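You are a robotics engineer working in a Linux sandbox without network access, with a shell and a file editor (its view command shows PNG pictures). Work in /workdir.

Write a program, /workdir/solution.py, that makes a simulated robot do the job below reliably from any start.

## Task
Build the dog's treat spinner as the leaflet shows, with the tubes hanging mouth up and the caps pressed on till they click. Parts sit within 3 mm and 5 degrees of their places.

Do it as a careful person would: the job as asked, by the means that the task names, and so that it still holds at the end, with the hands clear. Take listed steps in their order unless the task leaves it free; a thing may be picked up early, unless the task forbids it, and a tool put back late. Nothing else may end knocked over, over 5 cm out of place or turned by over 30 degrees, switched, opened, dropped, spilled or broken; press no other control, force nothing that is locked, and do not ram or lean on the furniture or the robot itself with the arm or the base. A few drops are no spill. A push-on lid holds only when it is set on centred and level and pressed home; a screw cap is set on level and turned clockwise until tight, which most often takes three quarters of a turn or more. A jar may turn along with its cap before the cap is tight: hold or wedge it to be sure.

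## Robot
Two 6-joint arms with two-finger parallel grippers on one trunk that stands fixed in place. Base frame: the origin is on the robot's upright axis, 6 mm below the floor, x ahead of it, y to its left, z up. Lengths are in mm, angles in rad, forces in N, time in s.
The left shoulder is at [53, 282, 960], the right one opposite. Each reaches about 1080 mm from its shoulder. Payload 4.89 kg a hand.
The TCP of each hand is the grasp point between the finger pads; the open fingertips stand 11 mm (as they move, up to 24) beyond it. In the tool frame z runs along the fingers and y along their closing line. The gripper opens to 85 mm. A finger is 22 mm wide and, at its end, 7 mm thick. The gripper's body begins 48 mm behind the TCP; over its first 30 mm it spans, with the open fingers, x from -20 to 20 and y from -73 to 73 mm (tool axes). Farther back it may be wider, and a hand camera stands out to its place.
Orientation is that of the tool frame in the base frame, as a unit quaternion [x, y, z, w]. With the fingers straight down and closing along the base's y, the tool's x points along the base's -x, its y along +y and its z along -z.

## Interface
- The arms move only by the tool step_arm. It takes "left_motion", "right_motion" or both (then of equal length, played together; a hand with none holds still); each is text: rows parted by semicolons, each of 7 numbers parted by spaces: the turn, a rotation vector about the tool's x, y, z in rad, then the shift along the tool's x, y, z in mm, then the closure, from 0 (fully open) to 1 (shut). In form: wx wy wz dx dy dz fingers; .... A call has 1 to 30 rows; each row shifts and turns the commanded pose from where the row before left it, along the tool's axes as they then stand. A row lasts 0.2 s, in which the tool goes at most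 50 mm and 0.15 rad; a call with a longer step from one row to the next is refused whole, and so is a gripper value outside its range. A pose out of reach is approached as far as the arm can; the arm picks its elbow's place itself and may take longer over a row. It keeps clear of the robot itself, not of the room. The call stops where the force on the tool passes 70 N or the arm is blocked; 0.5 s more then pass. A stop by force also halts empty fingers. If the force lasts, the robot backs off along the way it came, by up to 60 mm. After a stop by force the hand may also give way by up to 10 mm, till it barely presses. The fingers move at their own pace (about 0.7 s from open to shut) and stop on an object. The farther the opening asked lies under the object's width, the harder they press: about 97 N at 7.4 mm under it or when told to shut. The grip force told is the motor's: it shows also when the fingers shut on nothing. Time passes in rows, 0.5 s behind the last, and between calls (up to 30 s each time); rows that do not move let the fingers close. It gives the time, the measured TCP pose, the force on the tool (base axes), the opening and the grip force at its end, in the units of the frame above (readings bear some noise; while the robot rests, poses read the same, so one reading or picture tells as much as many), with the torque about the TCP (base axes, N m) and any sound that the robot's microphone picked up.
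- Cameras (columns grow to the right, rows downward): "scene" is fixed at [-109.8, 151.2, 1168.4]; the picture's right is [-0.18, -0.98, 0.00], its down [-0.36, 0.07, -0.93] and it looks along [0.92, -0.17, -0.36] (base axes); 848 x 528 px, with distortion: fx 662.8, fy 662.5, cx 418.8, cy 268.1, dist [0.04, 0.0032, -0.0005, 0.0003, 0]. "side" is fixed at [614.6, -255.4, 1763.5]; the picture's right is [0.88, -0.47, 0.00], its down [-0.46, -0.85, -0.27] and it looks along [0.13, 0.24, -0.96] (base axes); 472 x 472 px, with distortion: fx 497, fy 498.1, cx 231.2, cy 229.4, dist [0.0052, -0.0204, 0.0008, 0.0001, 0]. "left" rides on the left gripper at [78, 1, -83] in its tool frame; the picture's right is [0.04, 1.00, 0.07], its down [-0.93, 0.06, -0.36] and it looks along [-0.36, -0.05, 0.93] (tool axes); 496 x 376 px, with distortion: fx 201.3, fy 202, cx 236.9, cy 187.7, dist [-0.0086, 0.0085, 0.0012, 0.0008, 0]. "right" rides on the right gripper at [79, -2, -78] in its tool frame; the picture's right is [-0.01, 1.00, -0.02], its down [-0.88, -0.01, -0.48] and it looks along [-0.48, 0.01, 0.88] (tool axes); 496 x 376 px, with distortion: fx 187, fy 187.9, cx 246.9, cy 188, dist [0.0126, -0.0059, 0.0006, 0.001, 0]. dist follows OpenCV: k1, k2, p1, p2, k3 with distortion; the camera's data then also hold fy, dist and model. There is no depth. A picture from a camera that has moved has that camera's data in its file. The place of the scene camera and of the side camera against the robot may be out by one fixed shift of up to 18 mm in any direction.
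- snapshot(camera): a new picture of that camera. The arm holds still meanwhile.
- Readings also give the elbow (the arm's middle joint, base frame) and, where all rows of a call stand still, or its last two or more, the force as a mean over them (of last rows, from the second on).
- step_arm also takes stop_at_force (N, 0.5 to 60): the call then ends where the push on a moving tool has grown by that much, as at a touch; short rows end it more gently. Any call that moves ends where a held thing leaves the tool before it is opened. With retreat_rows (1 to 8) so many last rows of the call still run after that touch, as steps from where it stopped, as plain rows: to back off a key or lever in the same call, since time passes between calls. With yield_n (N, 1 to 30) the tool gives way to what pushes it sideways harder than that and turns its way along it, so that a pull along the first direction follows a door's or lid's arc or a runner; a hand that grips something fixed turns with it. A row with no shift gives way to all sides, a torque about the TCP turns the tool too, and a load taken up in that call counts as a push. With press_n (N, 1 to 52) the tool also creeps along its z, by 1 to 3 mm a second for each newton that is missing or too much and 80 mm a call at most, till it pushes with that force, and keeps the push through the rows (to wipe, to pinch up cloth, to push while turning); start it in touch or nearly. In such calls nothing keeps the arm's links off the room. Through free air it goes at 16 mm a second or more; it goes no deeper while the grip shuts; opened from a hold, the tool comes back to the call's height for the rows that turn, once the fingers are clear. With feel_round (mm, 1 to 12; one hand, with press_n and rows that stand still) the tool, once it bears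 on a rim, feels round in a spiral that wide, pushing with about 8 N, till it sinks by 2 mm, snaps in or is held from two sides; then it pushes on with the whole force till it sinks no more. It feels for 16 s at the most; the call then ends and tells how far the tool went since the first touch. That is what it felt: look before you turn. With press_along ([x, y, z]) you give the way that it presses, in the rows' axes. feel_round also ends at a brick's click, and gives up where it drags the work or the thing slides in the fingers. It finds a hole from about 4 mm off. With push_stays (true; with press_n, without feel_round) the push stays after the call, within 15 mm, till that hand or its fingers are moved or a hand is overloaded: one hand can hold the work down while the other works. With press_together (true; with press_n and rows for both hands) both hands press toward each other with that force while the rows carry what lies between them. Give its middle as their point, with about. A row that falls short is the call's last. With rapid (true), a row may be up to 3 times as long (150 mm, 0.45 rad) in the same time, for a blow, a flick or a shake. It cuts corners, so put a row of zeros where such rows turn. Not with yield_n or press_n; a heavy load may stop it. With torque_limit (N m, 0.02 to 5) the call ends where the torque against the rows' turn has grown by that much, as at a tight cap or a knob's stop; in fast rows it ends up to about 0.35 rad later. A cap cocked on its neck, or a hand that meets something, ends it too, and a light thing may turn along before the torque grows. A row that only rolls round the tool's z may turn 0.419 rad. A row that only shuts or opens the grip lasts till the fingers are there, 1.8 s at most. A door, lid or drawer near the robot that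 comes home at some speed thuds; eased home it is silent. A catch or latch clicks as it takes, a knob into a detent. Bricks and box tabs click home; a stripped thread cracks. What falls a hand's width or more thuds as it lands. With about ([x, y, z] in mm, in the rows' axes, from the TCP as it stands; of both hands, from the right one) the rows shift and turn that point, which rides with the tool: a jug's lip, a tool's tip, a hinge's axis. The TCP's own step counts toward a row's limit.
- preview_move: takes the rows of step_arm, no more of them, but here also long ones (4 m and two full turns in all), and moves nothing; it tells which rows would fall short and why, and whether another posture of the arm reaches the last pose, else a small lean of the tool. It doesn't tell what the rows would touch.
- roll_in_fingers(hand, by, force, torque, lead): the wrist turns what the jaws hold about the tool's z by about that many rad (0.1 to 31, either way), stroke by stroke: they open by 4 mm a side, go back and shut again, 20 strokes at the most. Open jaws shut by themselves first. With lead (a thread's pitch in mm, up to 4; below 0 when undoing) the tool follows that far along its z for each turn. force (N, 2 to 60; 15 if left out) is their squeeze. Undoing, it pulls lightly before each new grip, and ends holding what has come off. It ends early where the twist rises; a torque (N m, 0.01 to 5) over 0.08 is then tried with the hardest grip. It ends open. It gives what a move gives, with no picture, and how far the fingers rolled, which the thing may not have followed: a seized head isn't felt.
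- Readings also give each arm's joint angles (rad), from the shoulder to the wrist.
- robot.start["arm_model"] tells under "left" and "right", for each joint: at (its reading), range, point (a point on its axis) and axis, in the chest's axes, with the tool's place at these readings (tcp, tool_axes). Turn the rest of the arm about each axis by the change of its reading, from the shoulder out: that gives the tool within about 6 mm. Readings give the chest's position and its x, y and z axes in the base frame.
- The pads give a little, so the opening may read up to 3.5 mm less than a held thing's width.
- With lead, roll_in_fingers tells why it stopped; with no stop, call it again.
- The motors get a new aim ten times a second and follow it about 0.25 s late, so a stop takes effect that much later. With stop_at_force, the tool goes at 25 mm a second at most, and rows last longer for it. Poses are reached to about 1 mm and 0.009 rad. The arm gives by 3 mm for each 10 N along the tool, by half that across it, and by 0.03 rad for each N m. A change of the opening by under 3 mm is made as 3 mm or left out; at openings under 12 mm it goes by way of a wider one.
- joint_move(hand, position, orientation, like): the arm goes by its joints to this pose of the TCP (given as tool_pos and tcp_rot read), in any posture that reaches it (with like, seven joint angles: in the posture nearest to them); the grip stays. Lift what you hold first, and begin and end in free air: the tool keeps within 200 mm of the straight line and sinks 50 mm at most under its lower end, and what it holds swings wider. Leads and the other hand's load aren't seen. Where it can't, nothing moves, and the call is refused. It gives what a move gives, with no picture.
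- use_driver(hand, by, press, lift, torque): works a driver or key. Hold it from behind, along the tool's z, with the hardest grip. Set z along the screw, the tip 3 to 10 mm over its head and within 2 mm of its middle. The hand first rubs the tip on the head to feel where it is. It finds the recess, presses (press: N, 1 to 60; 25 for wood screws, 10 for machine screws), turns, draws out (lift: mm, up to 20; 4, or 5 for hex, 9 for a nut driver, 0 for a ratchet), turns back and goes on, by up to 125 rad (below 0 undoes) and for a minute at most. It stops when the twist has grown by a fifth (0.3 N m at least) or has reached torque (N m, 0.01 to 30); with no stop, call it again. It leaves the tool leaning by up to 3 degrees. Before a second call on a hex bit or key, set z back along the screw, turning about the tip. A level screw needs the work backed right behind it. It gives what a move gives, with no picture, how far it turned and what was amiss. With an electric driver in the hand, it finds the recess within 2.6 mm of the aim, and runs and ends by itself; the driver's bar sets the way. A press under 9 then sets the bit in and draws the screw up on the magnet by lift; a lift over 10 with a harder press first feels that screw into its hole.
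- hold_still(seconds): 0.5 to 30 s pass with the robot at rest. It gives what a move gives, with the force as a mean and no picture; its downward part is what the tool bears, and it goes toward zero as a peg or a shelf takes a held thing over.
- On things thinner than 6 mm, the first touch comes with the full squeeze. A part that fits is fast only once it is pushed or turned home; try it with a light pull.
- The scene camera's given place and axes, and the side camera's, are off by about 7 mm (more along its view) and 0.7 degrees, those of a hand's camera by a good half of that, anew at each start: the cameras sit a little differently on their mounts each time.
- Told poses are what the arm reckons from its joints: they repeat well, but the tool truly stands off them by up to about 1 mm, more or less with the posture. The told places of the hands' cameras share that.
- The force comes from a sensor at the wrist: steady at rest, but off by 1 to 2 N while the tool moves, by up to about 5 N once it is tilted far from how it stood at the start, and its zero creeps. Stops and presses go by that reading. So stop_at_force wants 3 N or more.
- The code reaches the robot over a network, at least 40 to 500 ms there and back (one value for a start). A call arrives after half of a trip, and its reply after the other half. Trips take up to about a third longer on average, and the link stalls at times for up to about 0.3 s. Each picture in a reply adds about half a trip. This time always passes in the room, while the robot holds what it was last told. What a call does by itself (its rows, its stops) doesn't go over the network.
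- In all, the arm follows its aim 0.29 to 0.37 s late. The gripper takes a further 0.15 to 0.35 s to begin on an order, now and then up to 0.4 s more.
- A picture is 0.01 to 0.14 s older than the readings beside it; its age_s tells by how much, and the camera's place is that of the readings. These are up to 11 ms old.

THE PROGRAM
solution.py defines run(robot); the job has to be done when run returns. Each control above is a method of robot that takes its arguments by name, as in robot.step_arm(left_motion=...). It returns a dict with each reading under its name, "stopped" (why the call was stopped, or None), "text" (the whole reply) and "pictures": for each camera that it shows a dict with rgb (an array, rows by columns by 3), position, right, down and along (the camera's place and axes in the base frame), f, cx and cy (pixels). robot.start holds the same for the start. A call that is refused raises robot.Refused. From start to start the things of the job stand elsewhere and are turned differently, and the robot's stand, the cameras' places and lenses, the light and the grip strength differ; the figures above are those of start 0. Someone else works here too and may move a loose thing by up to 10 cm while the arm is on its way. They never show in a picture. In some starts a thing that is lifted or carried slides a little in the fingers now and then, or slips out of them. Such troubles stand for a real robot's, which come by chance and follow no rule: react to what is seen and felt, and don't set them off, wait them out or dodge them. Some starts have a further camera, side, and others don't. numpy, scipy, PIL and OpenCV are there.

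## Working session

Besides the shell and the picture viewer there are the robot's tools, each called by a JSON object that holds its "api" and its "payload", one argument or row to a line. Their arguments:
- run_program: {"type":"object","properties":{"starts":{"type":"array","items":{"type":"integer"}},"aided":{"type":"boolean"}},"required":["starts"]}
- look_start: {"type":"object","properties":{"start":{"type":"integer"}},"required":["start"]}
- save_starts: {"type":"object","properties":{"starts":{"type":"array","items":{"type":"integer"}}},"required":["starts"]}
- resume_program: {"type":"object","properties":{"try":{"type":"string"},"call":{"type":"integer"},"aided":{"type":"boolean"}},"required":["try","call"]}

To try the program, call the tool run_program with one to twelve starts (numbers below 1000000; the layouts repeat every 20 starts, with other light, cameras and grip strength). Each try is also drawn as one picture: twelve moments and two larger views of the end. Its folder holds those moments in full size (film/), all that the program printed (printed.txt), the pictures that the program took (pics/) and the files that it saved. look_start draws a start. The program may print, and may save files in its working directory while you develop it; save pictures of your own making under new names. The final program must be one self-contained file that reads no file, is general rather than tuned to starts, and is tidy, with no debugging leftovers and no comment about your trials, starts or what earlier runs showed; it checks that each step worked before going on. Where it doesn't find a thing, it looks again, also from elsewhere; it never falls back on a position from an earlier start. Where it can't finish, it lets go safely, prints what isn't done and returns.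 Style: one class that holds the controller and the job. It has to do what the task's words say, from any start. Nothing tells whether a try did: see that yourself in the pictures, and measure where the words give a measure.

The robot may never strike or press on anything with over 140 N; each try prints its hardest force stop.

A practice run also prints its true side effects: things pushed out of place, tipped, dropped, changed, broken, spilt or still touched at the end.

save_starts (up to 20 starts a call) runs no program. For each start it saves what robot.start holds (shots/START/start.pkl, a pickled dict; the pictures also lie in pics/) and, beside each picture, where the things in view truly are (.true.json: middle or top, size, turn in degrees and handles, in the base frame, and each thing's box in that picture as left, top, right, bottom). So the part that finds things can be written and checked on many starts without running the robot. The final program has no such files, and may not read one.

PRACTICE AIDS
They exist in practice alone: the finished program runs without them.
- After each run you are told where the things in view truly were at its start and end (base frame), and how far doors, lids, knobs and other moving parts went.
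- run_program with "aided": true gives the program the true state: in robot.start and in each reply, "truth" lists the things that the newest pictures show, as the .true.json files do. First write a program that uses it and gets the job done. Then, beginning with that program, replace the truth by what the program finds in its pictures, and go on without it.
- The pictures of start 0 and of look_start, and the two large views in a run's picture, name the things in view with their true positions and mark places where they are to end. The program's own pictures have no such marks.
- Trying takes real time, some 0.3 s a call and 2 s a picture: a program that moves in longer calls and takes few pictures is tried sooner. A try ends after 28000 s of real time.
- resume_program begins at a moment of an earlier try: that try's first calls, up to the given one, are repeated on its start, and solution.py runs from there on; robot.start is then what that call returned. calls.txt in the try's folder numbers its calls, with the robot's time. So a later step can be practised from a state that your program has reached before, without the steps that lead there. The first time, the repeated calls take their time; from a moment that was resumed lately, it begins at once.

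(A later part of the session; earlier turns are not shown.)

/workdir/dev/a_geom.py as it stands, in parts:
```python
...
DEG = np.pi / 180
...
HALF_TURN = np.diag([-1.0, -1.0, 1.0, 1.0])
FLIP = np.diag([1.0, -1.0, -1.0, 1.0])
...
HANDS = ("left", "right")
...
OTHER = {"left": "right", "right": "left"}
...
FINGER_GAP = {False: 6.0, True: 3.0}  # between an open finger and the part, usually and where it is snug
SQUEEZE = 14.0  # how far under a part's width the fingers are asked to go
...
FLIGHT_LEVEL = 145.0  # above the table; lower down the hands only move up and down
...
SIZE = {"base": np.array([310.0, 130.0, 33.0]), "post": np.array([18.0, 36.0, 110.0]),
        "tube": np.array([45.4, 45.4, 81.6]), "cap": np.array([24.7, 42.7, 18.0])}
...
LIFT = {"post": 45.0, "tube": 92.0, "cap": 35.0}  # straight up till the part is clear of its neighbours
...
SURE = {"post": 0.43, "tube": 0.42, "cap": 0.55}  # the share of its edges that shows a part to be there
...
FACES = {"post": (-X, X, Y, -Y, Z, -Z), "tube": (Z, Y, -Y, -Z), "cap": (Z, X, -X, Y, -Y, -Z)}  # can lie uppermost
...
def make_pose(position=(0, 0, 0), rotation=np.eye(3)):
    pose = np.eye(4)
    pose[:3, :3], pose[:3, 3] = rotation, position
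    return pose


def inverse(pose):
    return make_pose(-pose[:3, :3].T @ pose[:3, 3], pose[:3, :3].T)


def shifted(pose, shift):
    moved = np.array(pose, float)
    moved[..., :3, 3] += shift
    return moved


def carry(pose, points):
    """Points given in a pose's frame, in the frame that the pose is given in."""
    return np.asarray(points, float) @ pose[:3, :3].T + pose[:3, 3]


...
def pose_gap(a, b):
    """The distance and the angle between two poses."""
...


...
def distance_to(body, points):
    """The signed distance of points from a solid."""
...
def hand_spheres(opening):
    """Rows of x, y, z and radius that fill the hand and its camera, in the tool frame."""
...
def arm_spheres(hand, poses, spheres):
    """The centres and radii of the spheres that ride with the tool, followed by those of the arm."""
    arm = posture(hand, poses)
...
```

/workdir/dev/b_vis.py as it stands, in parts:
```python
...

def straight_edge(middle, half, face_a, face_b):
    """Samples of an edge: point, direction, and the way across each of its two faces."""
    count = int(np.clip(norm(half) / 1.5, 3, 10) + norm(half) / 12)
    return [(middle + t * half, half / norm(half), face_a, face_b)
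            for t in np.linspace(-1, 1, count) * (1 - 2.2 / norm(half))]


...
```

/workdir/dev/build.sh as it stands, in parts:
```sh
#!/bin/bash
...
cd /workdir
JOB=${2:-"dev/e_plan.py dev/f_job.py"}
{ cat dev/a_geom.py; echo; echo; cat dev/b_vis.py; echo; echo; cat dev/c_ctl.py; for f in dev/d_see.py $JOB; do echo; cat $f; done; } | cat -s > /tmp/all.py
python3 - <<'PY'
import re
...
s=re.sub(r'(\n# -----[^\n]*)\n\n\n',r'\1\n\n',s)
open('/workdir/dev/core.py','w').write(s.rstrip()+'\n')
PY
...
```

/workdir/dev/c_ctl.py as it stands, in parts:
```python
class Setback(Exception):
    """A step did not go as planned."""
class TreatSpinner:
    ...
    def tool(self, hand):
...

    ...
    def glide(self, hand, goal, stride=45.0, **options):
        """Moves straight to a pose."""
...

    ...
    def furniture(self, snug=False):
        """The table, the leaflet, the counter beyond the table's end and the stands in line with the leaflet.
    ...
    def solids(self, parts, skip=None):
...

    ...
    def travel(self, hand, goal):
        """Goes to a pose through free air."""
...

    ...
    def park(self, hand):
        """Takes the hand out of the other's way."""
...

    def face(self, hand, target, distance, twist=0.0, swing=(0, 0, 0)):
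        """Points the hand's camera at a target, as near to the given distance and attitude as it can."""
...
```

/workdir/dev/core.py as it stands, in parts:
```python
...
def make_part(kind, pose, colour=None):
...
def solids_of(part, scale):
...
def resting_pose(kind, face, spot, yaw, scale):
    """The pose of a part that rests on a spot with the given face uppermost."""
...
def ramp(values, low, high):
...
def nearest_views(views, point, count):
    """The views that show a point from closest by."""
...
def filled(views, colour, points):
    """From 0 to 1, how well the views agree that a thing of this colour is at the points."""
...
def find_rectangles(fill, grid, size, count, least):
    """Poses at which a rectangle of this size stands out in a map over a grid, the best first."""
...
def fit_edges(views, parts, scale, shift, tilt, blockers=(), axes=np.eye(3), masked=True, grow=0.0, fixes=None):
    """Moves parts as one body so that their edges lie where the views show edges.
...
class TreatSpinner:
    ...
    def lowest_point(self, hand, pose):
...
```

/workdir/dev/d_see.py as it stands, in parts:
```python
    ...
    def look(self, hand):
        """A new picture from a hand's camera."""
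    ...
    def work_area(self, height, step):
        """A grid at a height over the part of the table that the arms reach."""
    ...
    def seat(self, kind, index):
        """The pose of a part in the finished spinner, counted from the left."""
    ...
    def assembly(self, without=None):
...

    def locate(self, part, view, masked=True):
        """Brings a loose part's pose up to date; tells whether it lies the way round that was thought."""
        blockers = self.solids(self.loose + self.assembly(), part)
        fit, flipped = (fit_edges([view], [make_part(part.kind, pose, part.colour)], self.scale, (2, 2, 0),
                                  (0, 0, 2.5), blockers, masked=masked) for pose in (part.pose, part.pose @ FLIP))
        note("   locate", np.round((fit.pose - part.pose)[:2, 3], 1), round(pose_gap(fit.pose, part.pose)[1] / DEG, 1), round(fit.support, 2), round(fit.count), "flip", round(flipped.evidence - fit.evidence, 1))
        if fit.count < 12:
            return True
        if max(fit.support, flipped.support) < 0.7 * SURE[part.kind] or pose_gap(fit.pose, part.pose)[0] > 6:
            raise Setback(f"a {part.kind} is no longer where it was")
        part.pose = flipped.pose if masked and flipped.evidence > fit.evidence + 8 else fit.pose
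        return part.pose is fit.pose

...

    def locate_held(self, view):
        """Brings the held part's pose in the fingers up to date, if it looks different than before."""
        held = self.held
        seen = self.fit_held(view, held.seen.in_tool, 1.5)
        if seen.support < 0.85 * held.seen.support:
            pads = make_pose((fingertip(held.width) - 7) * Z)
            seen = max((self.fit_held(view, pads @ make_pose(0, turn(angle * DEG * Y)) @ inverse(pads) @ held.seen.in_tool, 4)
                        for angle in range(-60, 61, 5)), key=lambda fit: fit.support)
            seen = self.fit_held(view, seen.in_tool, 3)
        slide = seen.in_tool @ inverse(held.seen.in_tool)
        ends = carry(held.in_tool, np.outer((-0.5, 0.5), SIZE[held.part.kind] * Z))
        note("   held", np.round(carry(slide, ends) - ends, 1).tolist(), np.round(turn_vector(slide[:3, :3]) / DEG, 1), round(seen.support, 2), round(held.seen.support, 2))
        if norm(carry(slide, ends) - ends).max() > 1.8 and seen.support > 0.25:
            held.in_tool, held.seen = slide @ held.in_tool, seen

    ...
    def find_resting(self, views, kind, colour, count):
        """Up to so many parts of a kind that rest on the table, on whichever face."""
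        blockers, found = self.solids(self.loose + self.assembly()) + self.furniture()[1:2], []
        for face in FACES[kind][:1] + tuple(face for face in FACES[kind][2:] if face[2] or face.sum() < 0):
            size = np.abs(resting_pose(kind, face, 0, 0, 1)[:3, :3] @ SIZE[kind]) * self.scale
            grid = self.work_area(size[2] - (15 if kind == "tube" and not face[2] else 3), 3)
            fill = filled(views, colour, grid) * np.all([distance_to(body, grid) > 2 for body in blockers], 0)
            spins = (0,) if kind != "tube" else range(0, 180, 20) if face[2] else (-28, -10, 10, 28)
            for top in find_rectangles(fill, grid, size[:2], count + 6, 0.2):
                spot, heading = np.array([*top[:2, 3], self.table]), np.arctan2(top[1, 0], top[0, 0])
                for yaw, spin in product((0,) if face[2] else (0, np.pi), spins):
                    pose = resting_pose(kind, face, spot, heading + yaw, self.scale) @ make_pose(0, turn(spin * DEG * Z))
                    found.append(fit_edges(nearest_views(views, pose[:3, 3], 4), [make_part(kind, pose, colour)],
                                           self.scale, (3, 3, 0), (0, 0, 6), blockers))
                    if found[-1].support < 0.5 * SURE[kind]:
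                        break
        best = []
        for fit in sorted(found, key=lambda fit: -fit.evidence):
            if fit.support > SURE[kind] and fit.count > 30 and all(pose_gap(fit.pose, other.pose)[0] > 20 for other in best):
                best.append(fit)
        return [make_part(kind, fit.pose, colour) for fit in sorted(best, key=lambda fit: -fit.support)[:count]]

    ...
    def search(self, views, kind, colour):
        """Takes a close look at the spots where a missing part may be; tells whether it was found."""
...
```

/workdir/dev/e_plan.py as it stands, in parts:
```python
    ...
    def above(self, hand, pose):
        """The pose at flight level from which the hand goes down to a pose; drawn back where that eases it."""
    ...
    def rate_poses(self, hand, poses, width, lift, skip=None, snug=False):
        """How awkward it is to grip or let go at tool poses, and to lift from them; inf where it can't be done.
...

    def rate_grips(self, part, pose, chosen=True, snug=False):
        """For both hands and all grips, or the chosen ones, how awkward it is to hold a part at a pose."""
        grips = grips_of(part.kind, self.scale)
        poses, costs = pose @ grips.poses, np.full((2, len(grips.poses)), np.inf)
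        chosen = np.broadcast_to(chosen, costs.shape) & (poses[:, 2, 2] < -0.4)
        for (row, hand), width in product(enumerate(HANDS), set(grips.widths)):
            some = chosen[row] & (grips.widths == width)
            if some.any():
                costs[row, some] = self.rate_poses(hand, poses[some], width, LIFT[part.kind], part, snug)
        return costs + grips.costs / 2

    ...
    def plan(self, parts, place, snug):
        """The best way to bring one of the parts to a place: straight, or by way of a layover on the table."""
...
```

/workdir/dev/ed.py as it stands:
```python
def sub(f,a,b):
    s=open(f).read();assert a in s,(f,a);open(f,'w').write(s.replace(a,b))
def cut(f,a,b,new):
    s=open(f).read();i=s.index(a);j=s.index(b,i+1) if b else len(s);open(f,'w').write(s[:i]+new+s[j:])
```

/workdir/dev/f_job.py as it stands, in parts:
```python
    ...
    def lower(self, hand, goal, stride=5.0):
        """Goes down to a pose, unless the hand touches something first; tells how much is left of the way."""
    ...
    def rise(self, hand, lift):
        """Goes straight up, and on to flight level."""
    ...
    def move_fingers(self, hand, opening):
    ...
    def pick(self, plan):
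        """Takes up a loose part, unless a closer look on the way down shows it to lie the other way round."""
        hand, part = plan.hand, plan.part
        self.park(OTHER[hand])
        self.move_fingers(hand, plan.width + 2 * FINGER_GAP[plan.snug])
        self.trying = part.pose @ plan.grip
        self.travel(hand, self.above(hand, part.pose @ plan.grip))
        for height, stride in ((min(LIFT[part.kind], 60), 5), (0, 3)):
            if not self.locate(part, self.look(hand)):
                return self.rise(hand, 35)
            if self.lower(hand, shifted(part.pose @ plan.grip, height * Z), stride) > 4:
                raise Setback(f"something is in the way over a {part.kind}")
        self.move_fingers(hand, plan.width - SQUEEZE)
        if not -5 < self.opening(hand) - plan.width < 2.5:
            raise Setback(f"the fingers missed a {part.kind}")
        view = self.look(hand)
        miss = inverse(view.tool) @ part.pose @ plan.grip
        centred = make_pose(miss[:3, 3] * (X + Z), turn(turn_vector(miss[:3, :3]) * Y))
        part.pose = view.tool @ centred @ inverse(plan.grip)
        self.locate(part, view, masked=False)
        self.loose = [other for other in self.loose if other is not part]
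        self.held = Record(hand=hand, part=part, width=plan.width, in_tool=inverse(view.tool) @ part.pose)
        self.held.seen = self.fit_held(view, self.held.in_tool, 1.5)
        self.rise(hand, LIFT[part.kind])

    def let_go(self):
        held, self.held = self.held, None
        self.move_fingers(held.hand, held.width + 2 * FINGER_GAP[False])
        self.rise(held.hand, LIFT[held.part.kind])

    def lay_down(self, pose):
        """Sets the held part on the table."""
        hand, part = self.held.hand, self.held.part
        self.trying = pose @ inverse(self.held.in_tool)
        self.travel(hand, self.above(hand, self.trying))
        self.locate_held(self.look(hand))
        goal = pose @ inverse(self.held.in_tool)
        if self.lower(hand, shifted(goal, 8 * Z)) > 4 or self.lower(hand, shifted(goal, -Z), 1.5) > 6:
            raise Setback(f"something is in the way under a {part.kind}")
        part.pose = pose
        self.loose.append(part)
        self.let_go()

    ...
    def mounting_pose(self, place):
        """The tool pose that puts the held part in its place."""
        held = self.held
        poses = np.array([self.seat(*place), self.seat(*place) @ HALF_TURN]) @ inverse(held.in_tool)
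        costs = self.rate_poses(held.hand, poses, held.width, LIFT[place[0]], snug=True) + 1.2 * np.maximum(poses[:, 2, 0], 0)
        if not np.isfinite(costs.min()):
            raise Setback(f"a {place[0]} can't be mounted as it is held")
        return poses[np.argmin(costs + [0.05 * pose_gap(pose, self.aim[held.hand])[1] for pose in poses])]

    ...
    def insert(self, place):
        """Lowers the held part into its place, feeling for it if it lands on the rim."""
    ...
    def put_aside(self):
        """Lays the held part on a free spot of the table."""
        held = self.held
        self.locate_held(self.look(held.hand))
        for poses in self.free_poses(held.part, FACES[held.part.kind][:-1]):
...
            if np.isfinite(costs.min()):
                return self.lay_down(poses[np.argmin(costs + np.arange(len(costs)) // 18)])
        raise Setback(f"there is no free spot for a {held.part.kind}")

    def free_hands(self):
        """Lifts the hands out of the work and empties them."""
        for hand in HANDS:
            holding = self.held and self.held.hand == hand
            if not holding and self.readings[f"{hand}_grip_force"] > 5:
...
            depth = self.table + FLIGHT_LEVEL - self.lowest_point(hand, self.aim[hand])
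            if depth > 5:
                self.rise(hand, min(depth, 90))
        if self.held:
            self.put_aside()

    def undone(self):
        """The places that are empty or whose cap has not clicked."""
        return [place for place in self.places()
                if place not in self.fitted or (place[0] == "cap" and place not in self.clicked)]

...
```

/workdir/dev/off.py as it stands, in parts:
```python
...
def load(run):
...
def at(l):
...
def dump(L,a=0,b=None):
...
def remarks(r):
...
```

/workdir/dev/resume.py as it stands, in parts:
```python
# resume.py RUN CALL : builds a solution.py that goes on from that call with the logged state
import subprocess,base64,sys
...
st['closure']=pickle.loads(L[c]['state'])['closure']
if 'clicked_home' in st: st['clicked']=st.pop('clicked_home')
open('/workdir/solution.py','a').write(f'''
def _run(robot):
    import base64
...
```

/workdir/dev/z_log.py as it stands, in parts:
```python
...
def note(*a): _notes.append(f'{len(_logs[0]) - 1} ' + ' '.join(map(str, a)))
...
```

View /tmp/s.png

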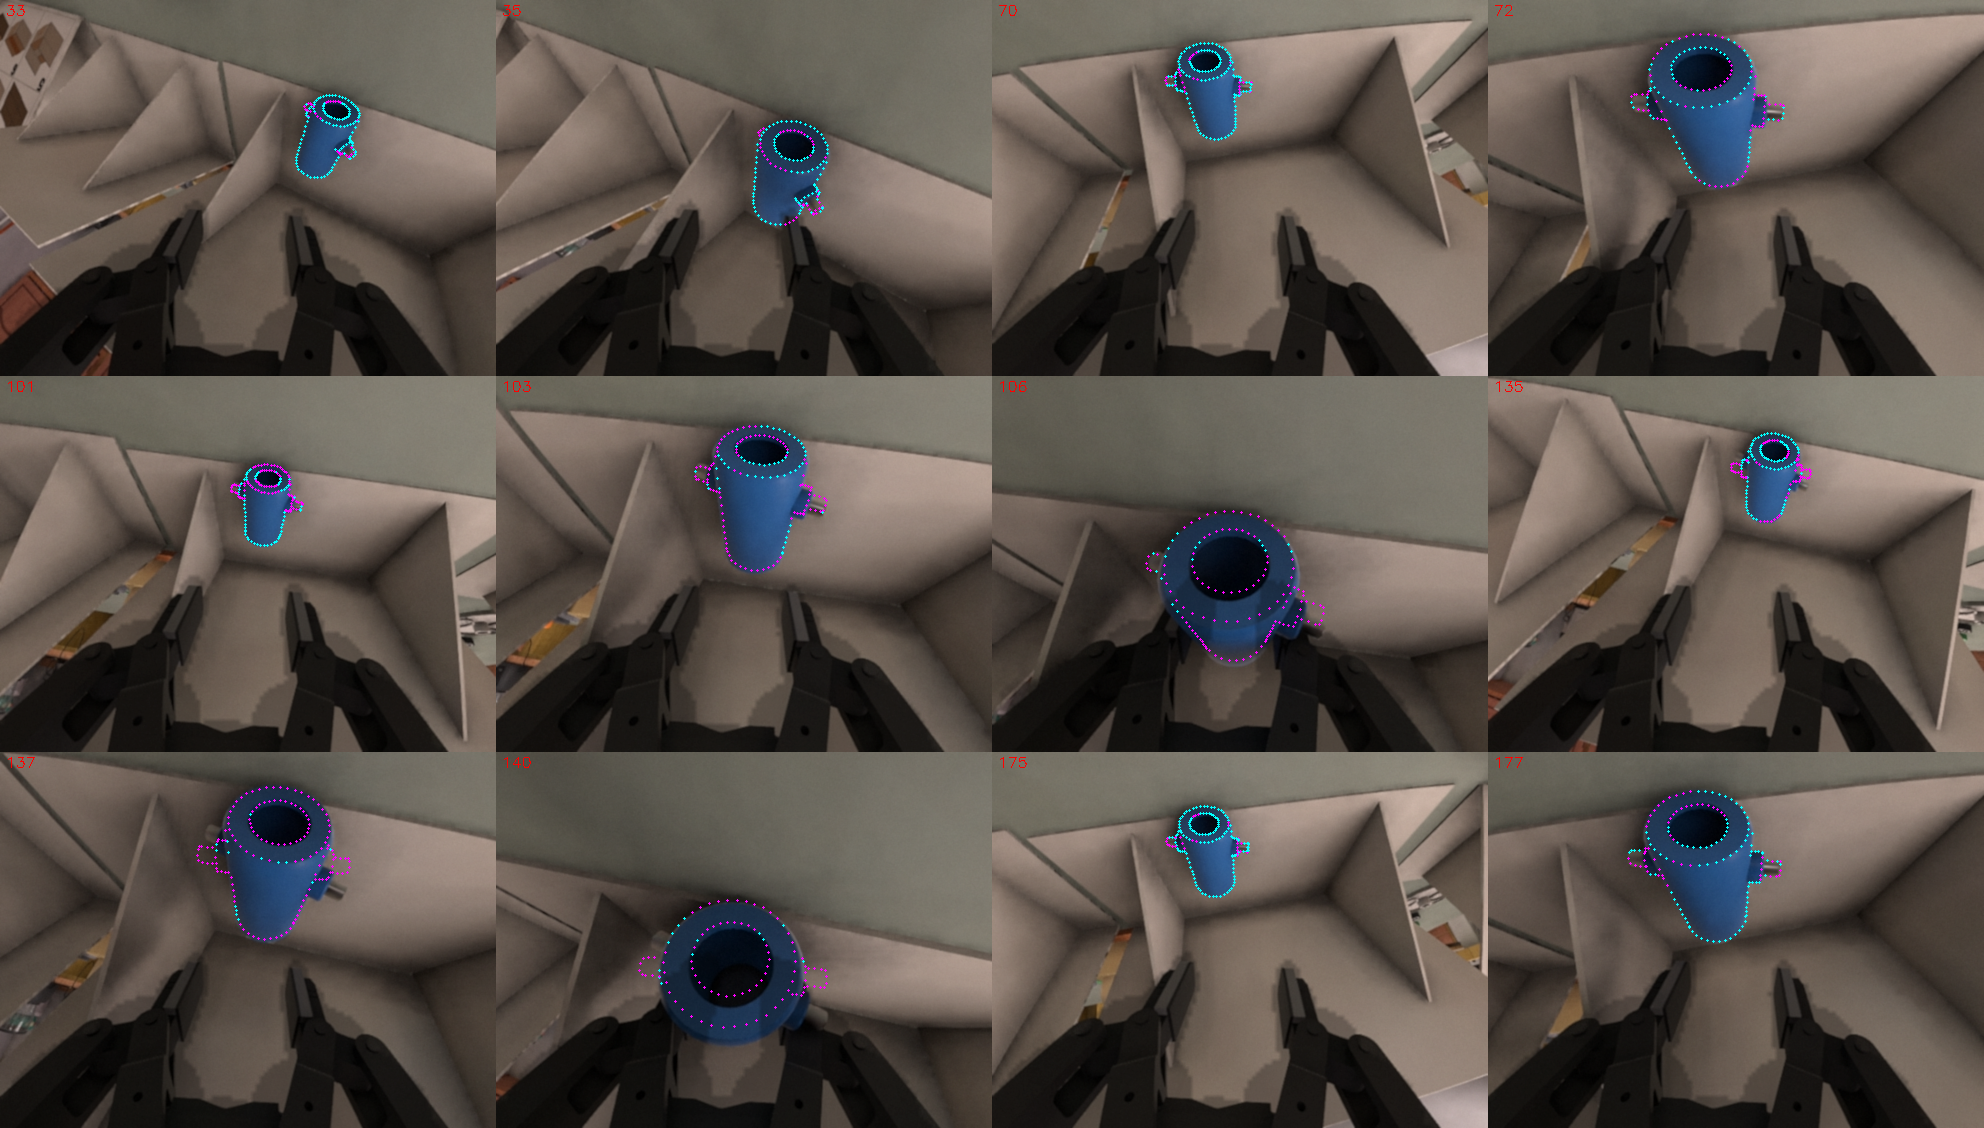

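```bash
cd /workdir/dev && cat > /tmp/e8.py <<'EOF'
import sys; sys.path.insert(0,'/workdir/dev')
from ed import *
sub('e_plan.py','''                costs[row, some] = self.rate_poses(hand, poses[some], width, LIFT[part.kind], part, snug)
''','''                costs[row, some] = self.rate_holds(hand, part, pose, grips.poses[some], width, snug)
''')
sub('e_plan.py','''        poses, costs = pose @ grips.poses, np.full((2, len(grips.poses)), np.inf)
        chosen = np.broadcast_to(chosen, costs.shape) & (poses[:, 2, 2] < -0.4)
''','''        costs = np.full((2, len(grips.poses)), np.inf)
        chosen = np.broadcast_to(chosen, costs.shape) & ((pose @ grips.poses)[:, 2, 2] < -0.4)
''')
sub('e_plan.py','''    def rate_grips(''','''    def rate_holds(self, hand, part, poses, grips, width, snug):
        """The same for grips on a part at poses. Going straight up or down, the open fingers must not catch on it."""
        poses, grips = np.broadcast_arrays(poses, grips)
        costs = self.rate_poses(hand, poses @ grips, width, LIFT[part.kind], part, snug)
        rest, spheres = np.isfinite(costs), hand_spheres(width + 2 * FINGER_GAP[snug])
        spheres = spheres[spheres[:, 3] < 15]
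        points = spheres[:, :3] @ grips[rest, :3, :3].transpose(0, 2, 1) + grips[rest, None, :3, 3]
        points = points + np.arange(5, 50, 6)[:, None, None, None] * poses[rest, None, 2, :3]
        room = np.min([distance_to(body, points) - spheres[:, 3]
                       for body in solids_of(make_part(part.kind, np.eye(4)), self.scale)], (0, 1, 3))
        costs[rest] += np.where(room < 1.5 - 2 * snug, np.inf, ramp(room, 3, 0))
        return costs

    def rate_grips(''')
cut('f_job.py','        poses = np.array([self.seat(*place), self.seat(*place) @ HALF_TURN]) @ inverse(held.in_tool)','        if not np.isfinite(costs.min()):','''        seats, grip = np.array([self.seat(*place), self.seat(*place) @ HALF_TURN]), inverse(held.in_tool)
        poses = seats @ grip
        costs = self.rate_holds(held.hand, held.part, seats, grip, held.width, True) + 1.2 * poses[:, 2, 0].clip(0)
''')
sub('f_job.py','costs = self.rate_poses(held.hand, poses @ inverse(held.in_tool), held.width, LIFT[held.part.kind], snug=True)','costs = self.rate_holds(held.hand, held.part, poses, inverse(held.in_tool), held.width, True)')
sub('f_job.py','FACES[held.part.kind][:-1]):','FACES[held.part.kind]):')
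cut('d_see.py','        for face in FACES[kind][:1] + tuple(','        best = []\n','''        for face in {"post": (X, Y, Z, -Z), "tube": (Z, -Z), "cap": (Z, X, Y, -Z)}[kind]:
            size = np.abs(resting_pose(kind, face, 0, 0, 1)[:3, :3] @ SIZE[kind]) * self.scale
            grid = self.work_area(size[2] - 3, 3)
            fill = filled(views, colour, grid) * np.all([distance_to(body, grid) > 2 for body in blockers], 0)
            for top in find_rectangles(fill, grid, size[:2], count + 6, 0.2):
                spot, heading = np.array([*top[:2, 3], self.table]), np.arctan2(top[1, 0], top[0, 0])
                for yaw in range(0, 180, 20) if kind == "tube" else (0,) if face[2] else (0, 180):
                    pose = resting_pose(kind, face, spot, heading + yaw * DEG, self.scale)
                    found.append(fit_edges(nearest_views(views, pose[:3, 3], 4), [make_part(kind, pose, colour)],
                                           self.scale, (3, 3, 0), (0, 0, 6), blockers))
                    if found[-1].support < 0.5 * SURE[kind]:
                        break
''')
sub('d_see.py','that rest on the table, on whichever face.','that rest on the table, on whichever flat face.')
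cut('d_see.py','    def locate(self','    def locate_held(','''    def locate(self, part, view, gripped=False):
        """Brings a loose part's pose up to date; tells whether it lies the way round that was thought."""
        blockers = self.solids(self.loose + self.assembly(), part)
        fit, flipped = (fit_edges([view], [make_part(part.kind, pose, part.colour)], self.scale, (2, 2, 0), (0, 0, 2.5),
                                  blockers, masked=not gripped) for pose in (part.pose, part.pose @ FLIP))
        note("   locate", np.round((fit.pose - part.pose)[:2, 3], 1), round(pose_gap(fit.pose, part.pose)[1] / DEG, 1), round(fit.support, 2), round(fit.count), "flip", round(flipped.evidence - fit.evidence, 1), part.kind, gripped)
        if fit.count < 12:
            return True
        best = flipped if flipped.evidence > fit.evidence + 8 and not gripped else fit
        if best.support < (0.5 if gripped else 0.7) * SURE[part.kind] or pose_gap(best.pose, part.pose)[0] > 6:
            raise Setback(f"a {part.kind} is no longer where it was")
        part.pose = best.pose
        return best is fit

    def fit_held(self, view, in_tool, doubt):
        """Fits the held part, starting from a pose in the tool frame; it can slide and pivot between the pads."""
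        part, closing = make_part(self.held.part.kind, view.tool @ in_tool, self.held.part.colour), view.tool[:3, 1]
        axes = np.array([np.cross(closing, part.pose[:3, 2]), closing, part.pose[:3, 2]]).T
        tilt = (0.4, doubt, 2 if part.kind == "tube" else 0.3)
        fit = fit_edges([view], [part], self.scale, (doubt, 0.5, doubt), tilt, axes=axes, masked=False)
        return Record(in_tool=inverse(view.tool) @ fit.pose, support=fit.support)

''')
sub('f_job.py','self.locate(part, view, masked=False)','self.locate(part, view, gripped=True)')
EOF
python3 /tmp/e8.py; ./build.sh none
python3 - <<'EOF'
import re,glob,numpy as np
D={}
for f in glob.glob('/workdir/runs/012*/notes.txt'):
    for l in open(f):
        m=re.match(r"\d+ \('(\w+)'",l)
        if m: k=m[1];n=0
        m=re.search(r'locate \[.*\] (\S+) (\S+) (\d+) flip (\S+)',l)
        if m: D.setdefault((k,n),[]).append([float(x) for x in m.groups()]);n+=1
for k,v in sorted(D.items()): v=np.array(v);print(k,len(v),'supp',np.percentile(v[:,1],[0,10,50]).round(2),'n',np.percentile(v[:,2],[0,10,50]),'flip',np.percentile(v[:,3],[50,90,100]).round(1),'ang',v[:,0].max())
EOF
export OMP_NUM_THREADS=1; (timeout 560 python3 mc.py "range(0,100)" > /tmp/a.txt 2>&1 & timeout 560 python3 mc.py "range(100,200)" > /tmp/b.txt 2>&1; wait); cat /tmp/a.txt /tmp/b.txt
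```

```text
1648 dev/core.py
('cap', 0) 17 supp [0.75 0.82 0.9 ] n [54. 63. 63.] flip [-3.4 -1.6 -1.5] ang 0.7
('cap', 1) 17 supp [0.62 0.67 0.85] n [63. 63. 63.] flip [-3.8 -1.6 -1.5] ang 0.6
('cap', 2) 17 supp [0.46 0.49 0.66] n [62. 63. 63.] flip [-4.8 -2.7 -0.7] ang 0.8
('post', 0) 41 supp [0.66 0.76 0.82] n [59. 59. 66.] flip [-13.8 -10.3  -7.4] ang 1.8
('post', 1) 41 supp [0.58 0.69 0.78] n [52. 59. 59.] flip [-10.6  -7.8  -4.9] ang 0.2
('post', 2) 41 supp [0.37 0.49 0.61] n [52. 52. 59.] flip [-8.  -4.3 -3.4] ang 0.9
('tube', 0) 19 supp [0.51 0.63 0.67] n [136. 140. 142.] flip [-45.2 -36.7 -25. ] ang 0.8
('tube', 1) 19 supp [0.51 0.63 0.68] n [136.  141.8 143. ] flip [-46.8 -39.6 -27.1] ang 0.5
('tube', 2) 19 supp [0.43 0.44 0.57] n [103. 127. 142.] flip [-35.5 -19.5 -15.4] ang 0.7
1 ('tube', 1) [ 0 -1  0] uv [ 378. -372.] xy [ 652. -248.] b [137. 313.] r13>l13>l13>l13>l13>l13>l13>LOOP 8
6 ('tube', 0) [ 0 -1  0] uv [ 307. -272.] xy [ 691. -197.] b [191. -67.] r13>l13>l13>l13>l13>l13>l13>LOOP 8
9 ('tube', 0) [ 0 -1  0] uv [ 367. -373.] xy [ 590. -337.] b [ 241. -182.] r15>l13>l13>l13>l13>l13>l13>LOOP 10
12 ('tube', 2) [ 0 -1  0] uv [ 283. -133.] xy [ 823. -293.] b [188.  48.] r14>l13>l13>l13>l13>l13>l13>LOOP 10
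16 ('tube', 1) [ 0 -1  0] uv [ 294. -265.] xy [ 773. -161.] b [189. -55.] r14>l13>l13>l13>l13>l13>l13>LOOP 8
19 ('tube', 2) [ 0 -1  0] uv [ 381. -266.] xy [ 768. -227.] b [187. -91.] push[ 19. -44.]>r13>l13>l13>l13>l13>l13>LOOP 7
24 ('tube', 0) [ 0 -1  0] uv [ 368. -352.] xy [ 689. -245.] b [ 215. -197.] r13>l13>l13>l13>l13>l13>l13>LOOP 9
25 ('tube', 1) [ 0  0 -1] uv [ 474. -345.] xy [ 737. -270.] b [ 342. -174.] r16>l13>l13>l13>l13>l13>l13>LOOP 9
36 ('tube', 0) [ 0 -1  0] uv [ 107. -309.] xy [719.  23.] b [   3. -102.] r13>l13>l13>l13>l13>l13>l13>LOOP 8
40 ('tube', 2) [0 1 0] uv [ 451. -265.] xy [1005. -219.] b [368. -36.] push[-198.  -64.]>r13>l13>l13>l13>l13>l13>LOOP 10
43 ('tube', 1) [ 0 -1  0] uv [ 614. -457.] xy [ 651. -402.] b [ 511. -210.] r14>r13>r13>r13>r13>r13>r13>LOOP 8
46 ('tube', 1) [ 0 -1  0] uv [ 554. -340.] xy [ 623. -444.] b [ 437. -139.] r13>r13>l13>l13>l13>l13>l13>LOOP 9
51 ('tube', 0) [ 0 -1  0] uv [ 374. -258.] xy [ 771. -256.] b [260. -45.] r14>l13>l13>l13>l13>l13>l13>LOOP 9
61 ('tube', 0) [ 0  0 -1] uv [ 299. -207.] xy [ 809. -155.] b [-36. 254.] r14>l13>l13>l13>l13>l13>l13>LOOP 11
62 ('tube', 0) [ 0 -1  0] uv [ 383. -412.] xy [ 574. -378.] b [ 307. -138.] r13>l13>l13>l13>l13>l13>l13>LOOP 10
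63 ('tube', 1) [0 1 0] uv [ 312. -422.] xy [ 697. -101.] b [ 207. -200.] l13>r13>r13>r13>r13>r13>r13>LOOP 8
64 ('tube', 1) [ 0  0 -1] uv [ 287. -285.] xy [ 756. -164.] b [ 150. -114.] r14>r13>l13>l13>l13>l13>l13>LOOP 15
68 ('tube', 1) [0 1 0] uv [ 188. -340.] xy [607. -44.] b [  71. -133.] l13>l13>l13>l13>l13>l13>l13>LOOP 10
76 ('tube', 2) [ 0 -1  0] uv [ 359. -196.] xy [ 845. -222.] b [253.  15.] push[ 34. -34.]>r13>l13>l13>l13>l13>l13>LOOP 8
87 ('tube', 2) [ 0 -1  0] uv [477. -98.] xy [ 991. -466.] b [328. 158.] r14s>r13>r13>r13>r13>r13>r13>LOOP 7
88 ('tube', 1) [0 1 0] uv [ 359. -277.] xy [ 670. -215.] b [243. -73.] r13>l13>l13>l13>l13>l13>l13>LOOP 10
95 ('tube', 0) [0 1 0] uv [ 518. -409.] xy [ 540. -422.] b [403. -70.] r13>l13>l13>l13>l13>l13>l13>LOOP 8
[(('cap', 'OFF'), 6), (('cap', 0), 16), (('cap', 1), 19), (('cap', 2), 5), (('post', 'OFF'), 1), (('post', 0), 12), (('post', 1), 8), (('tube', 'LOOP'), 22), (('tube', 'OFF'), 1), (('tube', 0), 2)]
103 ('tube', 2) [0 1 0] uv [ 273. -442.] xy [678. -61.] b [ 170. -224.] r13>r13>r13>r13>r13>r13>r13>LOOP 7
106 ('tube', 2) [0 1 0] uv [ 311. -217.] xy [ 746. -201.] b [196. -13.] r13>l13>l13>l13>l13>l13>l13>LOOP 9
110 ('tube', 2) [0 1 0] uv [ 402. -278.] xy [ 720. -254.] b [290. -50.] r13>l13>l13>l13>l13>l13>l13>LOOP 8
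115 ('tube', 2) [ 0 -1  0] uv [ 401. -158.] xy [ 793. -310.] b [233. 149.] r14>l13>l13>l13>l13>l13>l13>LOOP 8
118 ('tube', 0) [ 0 -1  0] uv [ 384. -211.] xy [ 833. -247.] b [251.  -4.] r13>l13>l13>l13>l13>l13>l13>LOOP 9
119 ('tube', 0) [ 0 -1  0] uv [ 247. -379.] xy [ 640. -108.] b [  39. -184.] l13>l13>l13>l13>l13>l13>l13>LOOP 6
125 ('tube', 0) [ 0 -1  0] uv [ 474. -223.] xy [ 859. -270.] b [355. -53.] push[-90. -40.]>r13>r13>l13>l13>l13>l13>LOOP 7
127 ('tube', 1) [ 0 -1  0] uv [ 500. -197.] xy [ 892. -489.] b [364.  63.] r14>r13>r13>r13>r13>r13>r13>LOOP 6
129 ('tube', 2) [ 0 -1  0] uv [ 153. -366.] xy [ 608. -124.] b [  27. -179.] l13>l13>l13>l13>l13>l13>l13>LOOP 11
131 ('tube', 1) [ 0 -1  0] uv [ 306. -452.] xy [ 577. -188.] b [ 195. -240.] r13>l13>l13>l13>l13>l13>l13>LOOP 9
133 ('tube', 1) [ 0 -1  0] uv [ 362. -335.] xy [ 637. -178.] b [ 239. -180.] r13>l13>l13>l13>l13>l13>l13>LOOP 9
135 ('tube', 1) [ 0 -1  0] uv [ 121. -390.] xy [566. -26.] b [  12. -141.] l13>l13>l13>l13>l13>l13>l13>LOOP 9
137 ('tube', 1) [ 0 -1  0] uv [ 447. -311.] xy [ 676. -335.] b [ 368. -118.] r14>r13>r13>r13>r13>r13>r13>LOOP 8
140 ('tube', 2) [0 1 0] uv [ 735. -176.] xy [1276. -342.] b [649.  63.] FAIL 1
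141 ('tube', 0) [0 1 0] uv [ 462. -217.] xy [ 813. -318.] b [ -6. 414.] r13>l13>l13>l13>l13>l13>l13>LOOP 8
145 ('tube', 1) [0 1 0] uv [ 348. -319.] xy [ 763. -144.] b [ 220. -134.] r15>l13>l13>l13>l13>l13>l13>LOOP 8
150 ('tube', 1) [ 0 -1  0] uv [ 321. -133.] xy [ 867. -175.] b [196.  88.] r14>l13>l13>l13>l13>l13>l13>LOOP 7
158 ('tube', 0) [0 1 0] uv [ 331. -178.] xy [ 861. -191.] b [199.  31.] r15s>l13>l13>l13>l13>l13>l13>LOOP 9
162 ('tube', 1) [0 1 0] uv [ 360. -243.] xy [ 743. -355.] b [247.  21.] push[42. 24.]>r14>l13>l13>l13>l13>l13>LOOP 12
163 ('tube', 0) [0 1 0] uv [ 314. -152.] xy [ 966. -113.] b [186.  68.] r15>r13>r13>r13>r13>r13>r13>LOOP 7
164 ('tube', 2) [ 0 -1  0] uv [365. -80.] xy [ 961. -242.] b [272.  69.] r14s>l13>l13>l13>l13>l13>l13>LOOP 9
165 ('tube', 2) [0 1 0] uv [ 393. -343.] xy [ 739. -189.] b [ 263. -163.] l16>l13>l13>l13>l13>l13>l13>LOOP 8
168 ('tube', 0) [0 1 0] uv [ 162. -336.] xy [611. -18.] b [  45. -129.] l13>l13>l13>l13>l13>l13>l13>LOOP 8
178 ('tube', 2) [ 0 -1  0] uv [ 415. -254.] xy [ 793. -282.] b [281. -47.] r13>r13>r13>r13>r13>r13>r13>LOOP 9
187 ('tube', 2) [ 0 -1  0] uv [ 438. -358.] xy [ 731. -427.] b [ 326. -105.] r14>r13>r13>r13>r13>r13>r13>LOOP 7
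198 ('tube', 0) [0 1 0] uv [ 374. -230.] xy [ 814. -239.] b [241. -22.] r14>l13>l13>l13>l13>l13>l13>LOOP 9
199 ('tube', 0) [0 1 0] uv [ 416. -426.] xy [ 614. -282.] b [ 200. -253.] r13>l13>l13>l13>l13>l13>l13>LOOP 9
[(('cap', 'OFF'), 2), (('cap', 0), 12), (('cap', 1), 17), (('cap', 2), 1), (('post', 0), 14), (('post', 1), 10), (('tube', 'FAIL'), 1), (('tube', 'LOOP'), 26), (('tube', 'OFF'), 5)]
```

```bash
cd /workdir/dev && cat > /tmp/e9.py <<'EOF'
import sys; sys.path.insert(0,'/workdir/dev')
from ed import *
cut('e_plan.py','    def rate_holds(','    def rate_grips(','''    def rate_holds(self, hand, part, poses, grips, width, snug):
        """The same for grips on a part at poses; the open fingers must not catch on it as they come or go."""
        poses, grips = np.broadcast_arrays(poses, grips)
        costs = self.rate_poses(hand, poses @ grips, width, LIFT[part.kind], part, snug)
        rest = np.isfinite(costs)
        room, back = way_out(part.kind, self.scale, poses[rest], grips[rest], width + 2 * FINGER_GAP[snug])
        costs[rest] += np.where(room < 1.5 - 2 * snug, np.inf, ramp(room, 3, 0) + back / 100)
        return costs

    def before(self, kind, pose, grip, opening):
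        """The tool pose from which the open fingers slide on to a grip; often that of the grip itself."""
        _, back = way_out(kind, self.scale, pose[None], grip[None], opening)
        return pose @ grip @ make_pose(-back[0] * Z)

''')
sub('b_vis.py','''def straight_edge(''','''def way_out(kind, scale, poses, grips, opening):
    """For grips on a part at poses: the room that the open fingers have, and how far they draw back before rising."""
    spheres, bodies = hand_spheres(opening), solids_of(make_part(kind, np.eye(4)), scale)
    spheres = spheres[spheres[:, 3] < 15]
    points = spheres[:, :3] @ grips[:, :3, :3].transpose(0, 2, 1) + grips[:, None, :3, 3]
    room, back = np.full(len(grips), -np.inf), np.zeros(len(grips))
    for distance in (0, 20, 40):
        rest = np.flatnonzero(room < 2.5)
        steps = [(d, 0) for d in range(0, distance, 7)] + [(distance, rise) for rise in range(0, 66, 6)]
        way = points[rest] + [rise * poses[rest, None, 2, :3] - d * grips[rest, None, :3, 2] for d, rise in steps]
        least = np.min([distance_to(body, way) - spheres[:, 3] for body in bodies], (0, 1, 3))
        better = least > room[rest] + 0.5
        room[rest[better]], back[rest[better]] = least[better], distance
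    return room, back


def straight_edge(''')
cut('f_job.py','        hand, part = plan.hand, plan.part\n','        self.move_fingers(hand, plan.width - SQUEEZE)','''        hand, part, opening = plan.hand, plan.part, plan.width + 2 * FINGER_GAP[plan.snug]
        before = inverse(part.pose) @ self.before(part.kind, part.pose, plan.grip, opening)
        self.trying = part.pose @ plan.grip
        self.park(OTHER[hand])
        self.move_fingers(hand, opening)
        self.travel(hand, self.above(hand, part.pose @ before))
        for height, stride in ((min(LIFT[part.kind], 60), 5), (0, 3)):
            if not self.locate(part, self.look(hand)):
                return self.rise(hand, 35)
            if self.lower(hand, shifted(part.pose @ before, height * Z), stride) > 4:
                raise Setback(f"something is in the way over a {part.kind}")
        if pose_gap(before, plan.grip)[0] > 1 and self.lower(hand, part.pose @ plan.grip, 3) > 4:
            raise Setback(f"something is in the way beside a {part.kind}")
''')
cut('f_job.py','    def let_go(','    def lay_down(','''    def let_go(self):
        """Opens the fingers and takes them away from the part."""
        held, self.held = self.held, None
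        hand, kind, opening = held.hand, held.part.kind, held.width + 2 * FINGER_GAP[False]
        self.move_fingers(hand, opening)
        before = self.before(kind, self.aim[hand] @ held.in_tool, inverse(held.in_tool), opening)
        if pose_gap(before, self.aim[hand])[0] > 1:
            self.glide(hand, before, 5)
        self.rise(hand, LIFT[kind])

''')
EOF
python3 /tmp/e9.py; ./build.sh none
export OMP_NUM_THREADS=1; (timeout 560 python3 mc.py "range(0,100)" > /tmp/a.txt 2>&1 & timeout 560 python3 mc.py "range(100,200)" > /tmp/b.txt 2>&1; wait); cat /tmp/a.txt /tmp/b.txt | head -20
```

```text
1673 dev/core.py
[(('cap', 'OFF'), 6), (('cap', 0), 16), (('cap', 1), 19), (('cap', 2), 5), (('post', 'OFF'), 1), (('post', 0), 12), (('post', 1), 8), (('tube', 'OFF'), 1), (('tube', 0), 2), (('tube', 1), 13), (('tube', 2), 9)]
140 ('tube', 2) [0 1 0] uv [ 735. -176.] xy [1276. -342.] b [649.  63.] FAIL 1
[(('cap', 'OFF'), 2), (('cap', 0), 12), (('cap', 1), 17), (('cap', 2), 1), (('post', 0), 14), (('post', 1), 10), (('tube', 'FAIL'), 1), (('tube', 'OFF'), 5), (('tube', 1), 13), (('tube', 2), 12), (('tube', 3), 1)]
```

```bash
cd /workdir/dev && cat > /tmp/e10.py <<'EOF'
import sys; sys.path.insert(0,'/workdir/dev')
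from ed import *
cut('f_job.py','    def free_hands(','    def undone(','''    def free_hands(self):
        """Lifts the hands out of the work and empties them."""
        for hand in HANDS:
            depth = self.table + FLIGHT_LEVEL - self.lowest_point(hand, self.aim[hand])
            if depth < 5:
                continue
            if not self.held and self.opening(hand) > 3:
                self.move_fingers(hand, self.opening(hand) + 6)
                self.lower(hand, self.aim[hand] @ make_pose(-30 * Z))
            self.rise(hand, min(depth, 90))
        if self.held:
            self.put_aside()

''')
sub('resume.py',"st.pop('clicked_home')\n","st.pop('clicked_home')\nif not isinstance(st['clicked'],set): st['clicked']=set()\n")
EOF
python3 /tmp/e10.py; python3 resume.py 012_start3 255
```

```text
1674 dev/core.py
```

{"api": "resume_program", "payload": {
  "try": "012_start3",
  "call": 255,
  "aided": true
}}

```text
start 3: the program ran to its end; ended at 1070 s after 203 calls; force stops 0; side effects: none; picture: runs/016_start3/film.png
truly, at the start (base frame, mm): spinner base middle [921.0, 80.0, 752.0], turned -97.0 degrees; forked post middle [781.0, 268.0, 745.0], turned -7.0 degrees; forked post middle [791.0, 362.0, 745.0], turned -29.0 degrees; forked post middle [922.0, 290.0, 745.0], turned -19.0 degrees; forked post middle [960.0, 374.0, 745.0], turned -15.0 degrees; treat tube middle [960.0, -187.0, 776.0], turned 53.0 degrees; treat tube middle [709.0, -274.0, 776.0], turned 80.0 degrees; treat tube middle [846.0, -211.0, 776.0], turned 151.0 degrees; keeper cap middle [780.0, 129.0, 745.0], turned -100.0 degrees; keeper cap middle [805.0, 201.0, 745.0], turned 117.0 degrees; keeper cap middle [789.0, -28.0, 745.0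], turned -34.0 degrees; keeper cap middle [681.0, 123.0, 745.0], turned 21.0 degrees; paw balm tin middle [786.0, -306.0, 751.0], turned -126.0 degrees; puppy chews box middle [714.0, -468.0, 753.0], turned -134.0 degrees; ear wipes box middle [872.0, -354.0, 749.0], turned -103.0 degrees
truly, at the end (base frame, mm): spinner base middle [921.0, 80.0, 752.0], turned -97.0 degrees; forked post middle [917.0, 41.0, 803.0], turned -97.0 degrees; forked post middle [907.0, -38.0, 803.0], turned -97.0 degrees; forked post middle [926.0, 119.0, 803.0], turned -97.0 degrees; forked post middle [935.0, 197.0, 803.0], turned -97.0 degrees; treat tube middle [930.0, 159.0, 822.0], turned -97.0 degrees; treat tube middle [921.0, 79.0, 822.0], turned 83.0 degrees; treat tube middle [912.0, 1.0, 822.0], turned -96.0 degrees; keeper cap middle [907.0, -38.0, 858.0], turned -97.0 degrees; keeper cap middle [935.0, 197.0, 858.0], turned 82.0 degrees; keeper cap middle [926.0, 119.0, 858.0], turned -96.0 degrees; keeper cap middle [917.0, 41.0, 858.0], turned 83.0 degrees; puppy chews box middle [714.0, -468.0, 753.0], turned -134.0 degrees
The spinner is built.
cpu 19 calls 204
```

```bash
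cd /workdir/dev && python3 resume.py 012_start14 331
```

```text
1674 dev/core.py
```

{"api": "resume_program", "payload": {
  "try": "012_start14",
  "call": 331,
  "aided": true
}}

```text
start 14: the program ran to its end; ended at 1221 s after 229 calls; force stops 0; side effects: none; picture: runs/017_start14/film.png
truly, at the start (base frame, mm): spinner base middle [913.0, 32.0, 754.0], turned 94.0 degrees; forked post middle [752.0, 217.0, 746.0], turned -2.0 degrees; forked post middle [762.0, 361.0, 746.0], turned -2.0 degrees; forked post middle [896.0, 252.0, 746.0], turned 8.0 degrees; forked post middle [926.0, 347.0, 746.0], turned -15.0 degrees; treat tube middle [700.0, -292.0, 780.0], turned 147.0 degrees; treat tube middle [928.0, -282.0, 780.0], turned 66.0 degrees; treat tube middle [816.0, -182.0, 780.0], turned 167.0 degrees; keeper cap middle [690.0, -160.0, 746.0], turned -130.0 degrees; keeper cap middle [691.0, -1.0, 746.0], turned 171.0 degrees; keeper cap middle [745.0, -126.0, 746.0], turned 69.0 degrees; keeper cap middle [847.0, -271.0, 746.0], turned -116.0 degrees; paw balm tin middle [723.0, -407.0, 751.0], turned -115.0 degrees; puppy chews box middle [699.0, -543.0, 753.0], turned -120.0 degrees; ear wipes box middle [840.0, -451.0, 750.0], turned -100.0 degrees; kitten pate tin middle [836.0, -552.0, 753.0], turned -72.0 degrees
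truly, at the end (base frame, mm): spinner base middle [913.0, 32.0, 754.0], turned 94.0 degrees; forked post middle [916.0, -11.0, 809.0], turned -86.0 degrees; forked post middle [921.0, -95.0, 809.0], turned -86.0 degrees; forked post middle [910.0, 73.0, 809.0], turned -86.0 degrees; forked post middle [905.0, 158.0, 809.0], turned -86.0 degrees; treat tube middle [907.0, 115.0, 830.0], turned 93.0 degrees; treat tube middle [913.0, 31.0, 830.0], turned 94.0 degrees; treat tube middle [918.0, -53.0, 830.0], turned -87.0 degrees; keeper cap middle [910.0, 73.0, 868.0], turned -86.0 degrees; keeper cap middle [905.0, 158.0, 868.0], turned 94.0 degrees; keeper cap middle [916.0, -11.0, 868.0], turned 94.0 degrees; keeper cap middle [921.0, -95.0, 868.0], turned 94.0 degrees; puppy chews box middle [699.0, -543.0, 753.0], turned -120.0 degrees
Setback: something is in the way over a cap.
Setback: something is in the way over a cap.
Setback: something is in the way over a cap.
Setback: something is in the way over a cap.
The spinner is built.
cpu 37 calls 230
```

```bash
cd /workdir/dev && grep -v -E "seated|BASE|base" ../runs/017_start14/notes.txt | head -40 | cut -c1-90 | sed 's/   */ /g' | paste - -; python3 -c "
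from off import *
L=load('017_start14');P=[l for l in L if ('pick' in l['stack'] or 'lay_down' in l['stack']) and 'park' not in l['stack']]
for l in P:
  if l['name']=='step_arm' and (l['reply']['stopped'] or l['reply'].get('heard')):
    dump(L,l['i'],l['i']+1);s=at(L[l['i']+1]);h='left' if 'left_motion' in l['kw'] else 'right';T=s.tool(h)
    c,r=arm_spheres(h,T[None],hand_spheres(s.opening(h)));B=s.furniture(True)+s.solids(s.assembly()+s.loose)+s.clutter
    D=np.array([distance_to(b,c[0])-r for b in B]);o=np.argsort(D.min(1))[:3]
    print('    ',T[:3,2],'left',s.trying is not None and (T-s.trying)[:3,3].round(),[(int(i),len(B)-len(s.clutter),D[i].min().round(1).item(),carry(inverse(T),c[0,D[i].argmin()]).round().tolist()) for i in o])
print(remarks('017_start14'))
"
```

```text
23 ('cap', 3) right 15.6 True True 741.2	27 locate [0.2 0.1] 1.3 0.85 82 flip -8.6 cap False
29 locate [-0.2 -0.1] 0.0 0.83 75 flip -5.9 cap False	30 SETBACK something is in the way over a cap 763.5
56 ('cap', 3) right 16.2 True True 812.5	60 locate [ 0. -0.] 0.4 0.89 70 flip -19.3 cap False
62 locate [ 0.5 -0.1] 0.1 0.83 48 flip -8.4 cap False	63 SETBACK something is in the way over a cap 837.1
89 ('cap', 3) right 18.2 True True 887.7	93 locate [0.1 0.2] 0.8 0.9 78 flip -9.6 cap False
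95 locate [-0.1 0.1] 0.1 0.88 76 flip -8.3 cap False	96 SETBACK something is in the way over a cap 912.1
122 ('cap', 3) right 19.0 True True 962.1	126 locate [0.4 0.1] 0.4 0.88 70 flip -19.3 cap False
128 locate [ 0.1 -0.2] 0.6 0.84 48 flip -7.8 cap False	129 SETBACK something is in the way over a cap 985.8
155 ('cap', 3) right 20.5 True True 1036.4	159 locate [-0.2 -0.2] 0.8 0.9 74 flip -6.9 cap False
161 locate [ 0.2 -0. ] 0.2 0.83 78 flip -3.6 cap False	164 locate [-0.2 0.4] 0.8 0.76 84 flip -4.1 cap True
168 held [[-0.0, -0.0, 0.1], [0.1, -0.0, 0.0]] [0. 0.4 0.1] 0.77 0.77	172 ('cap', 3) left 4.3 True False 1086.0
176 locate [ 0.9 -0.5] 1.0 0.85 78 flip -3.8 cap False	178 locate [-0.1 0. ] 0.1 0.6 80 flip -9.1 cap False
181 locate [-0.6 0.6] 0.2 0.42 78 flip 4.6 cap True	184 held [[-0.1, 0.0, 0.1], [0.0, 0.0, 0.0]] [-0.1 0.5 0. ] 0.74 0.75
188 ('cap', 3) right 1.8 False False 1132.5	192 locate [-1.1 1. ] 0.6 0.63 68 flip -3.0 cap False
194 locate [ 0.3 -0.4] 0.5 0.61 68 flip -1.8 cap False	197 locate [0.3 0.5] 0.0 0.55 79 flip -1.5 cap True
201 held [[0.3, -0.0, -0.3], [0.3, 0.0, -0.3]] [ 0.1 0.1 -0.2] 0.71 0.81	205 held [[-0.9, 0.1, -0.0], [-0.2, 0.1, -1.2]] [-0. -4.3 0. ] 0.74 0.81
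207 insert ('cap', 3) False [-0.2 0.2 1.9] [-0.7 2.1 3.7] False	217 press 30 True False [-3.9 1.2 31.4] [-0.1 0.4 0.7]
30 764 lower<pick<work<_run r [ 894.3 -164.   782.9] F [-1.7  0.6  2.2] w 31.1 0 5.0 stopped in row 8 (right hand): the force on t 
     [ 0.56  0.31 -0.77] left False [(5, 23, 1.8, [-8.0, 19.0, 19.0]), (22, 23, 5.6, [10.0, 19.0, 22.0]), (0, 23, 21.7, [10.0, -19.0, 22.0])]
63 837 lower<pick<work<_run r [ 894.1 -163.7  783.8] F [-1.5  1.1  2. ] w 31.9 0 5.0 stopped in row 8 (right hand): the force on t 
     [ 0.56  0.31 -0.77] left False [(5, 23, 1.5, [8.0, -19.0, 19.0]), (22, 23, 6.9, [-10.0, 19.0, 22.0]), (0, 23, 22.7, [-10.0, -19.0, 22.0])]
96 912 lower<pick<work<_run r [ 896.7 -161.2  788. ] F [-1.4  0.1  1.8] w 31.9 0 5.0 stopped in row 8 (right hand): the force on t 
     [ 0.44  0.24 -0.87] left False [(5, 23, 1.2, [-8.0, 19.0, 19.0]), (22, 23, 9.1, [10.0, -19.0, 22.0]), (0, 23, 26.1, [10.0, -19.0, 22.0])]
129 986 lower<pick<work<_run r [ 896.7 -162.8  784.7] F [-2.3 -0.9  2.2] w 31.6 0 5.0 stopped in row 7 (right hand): the force on t 
     [ 0.56  0.32 -0.77] left False [(5, 23, 1.6, [7.0, -19.0, 19.0]), (22, 23, 7.1, [-10.0, -19.0, 22.0]), (0, 23, 23.6, [-10.0, 19.0, 22.0])]
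186 1128 lower<lay_down<work<_run l [732.6 -26.6 764.6] F [1.4 0.9 2.7] w 45.1 39 5.0 stopped in row 6 (left hand): the force on th 
     [-0.38 -0.67 -0.64] left [-0.  0.  2.] [(22, 23, -1.1, [3.0, -26.0, 6.0]), (0, 23, 5.8, [-10.0, 26.0, 20.0]), (19, 23, 22.0, [0.0, 0.0, -242.0])]
[]
```

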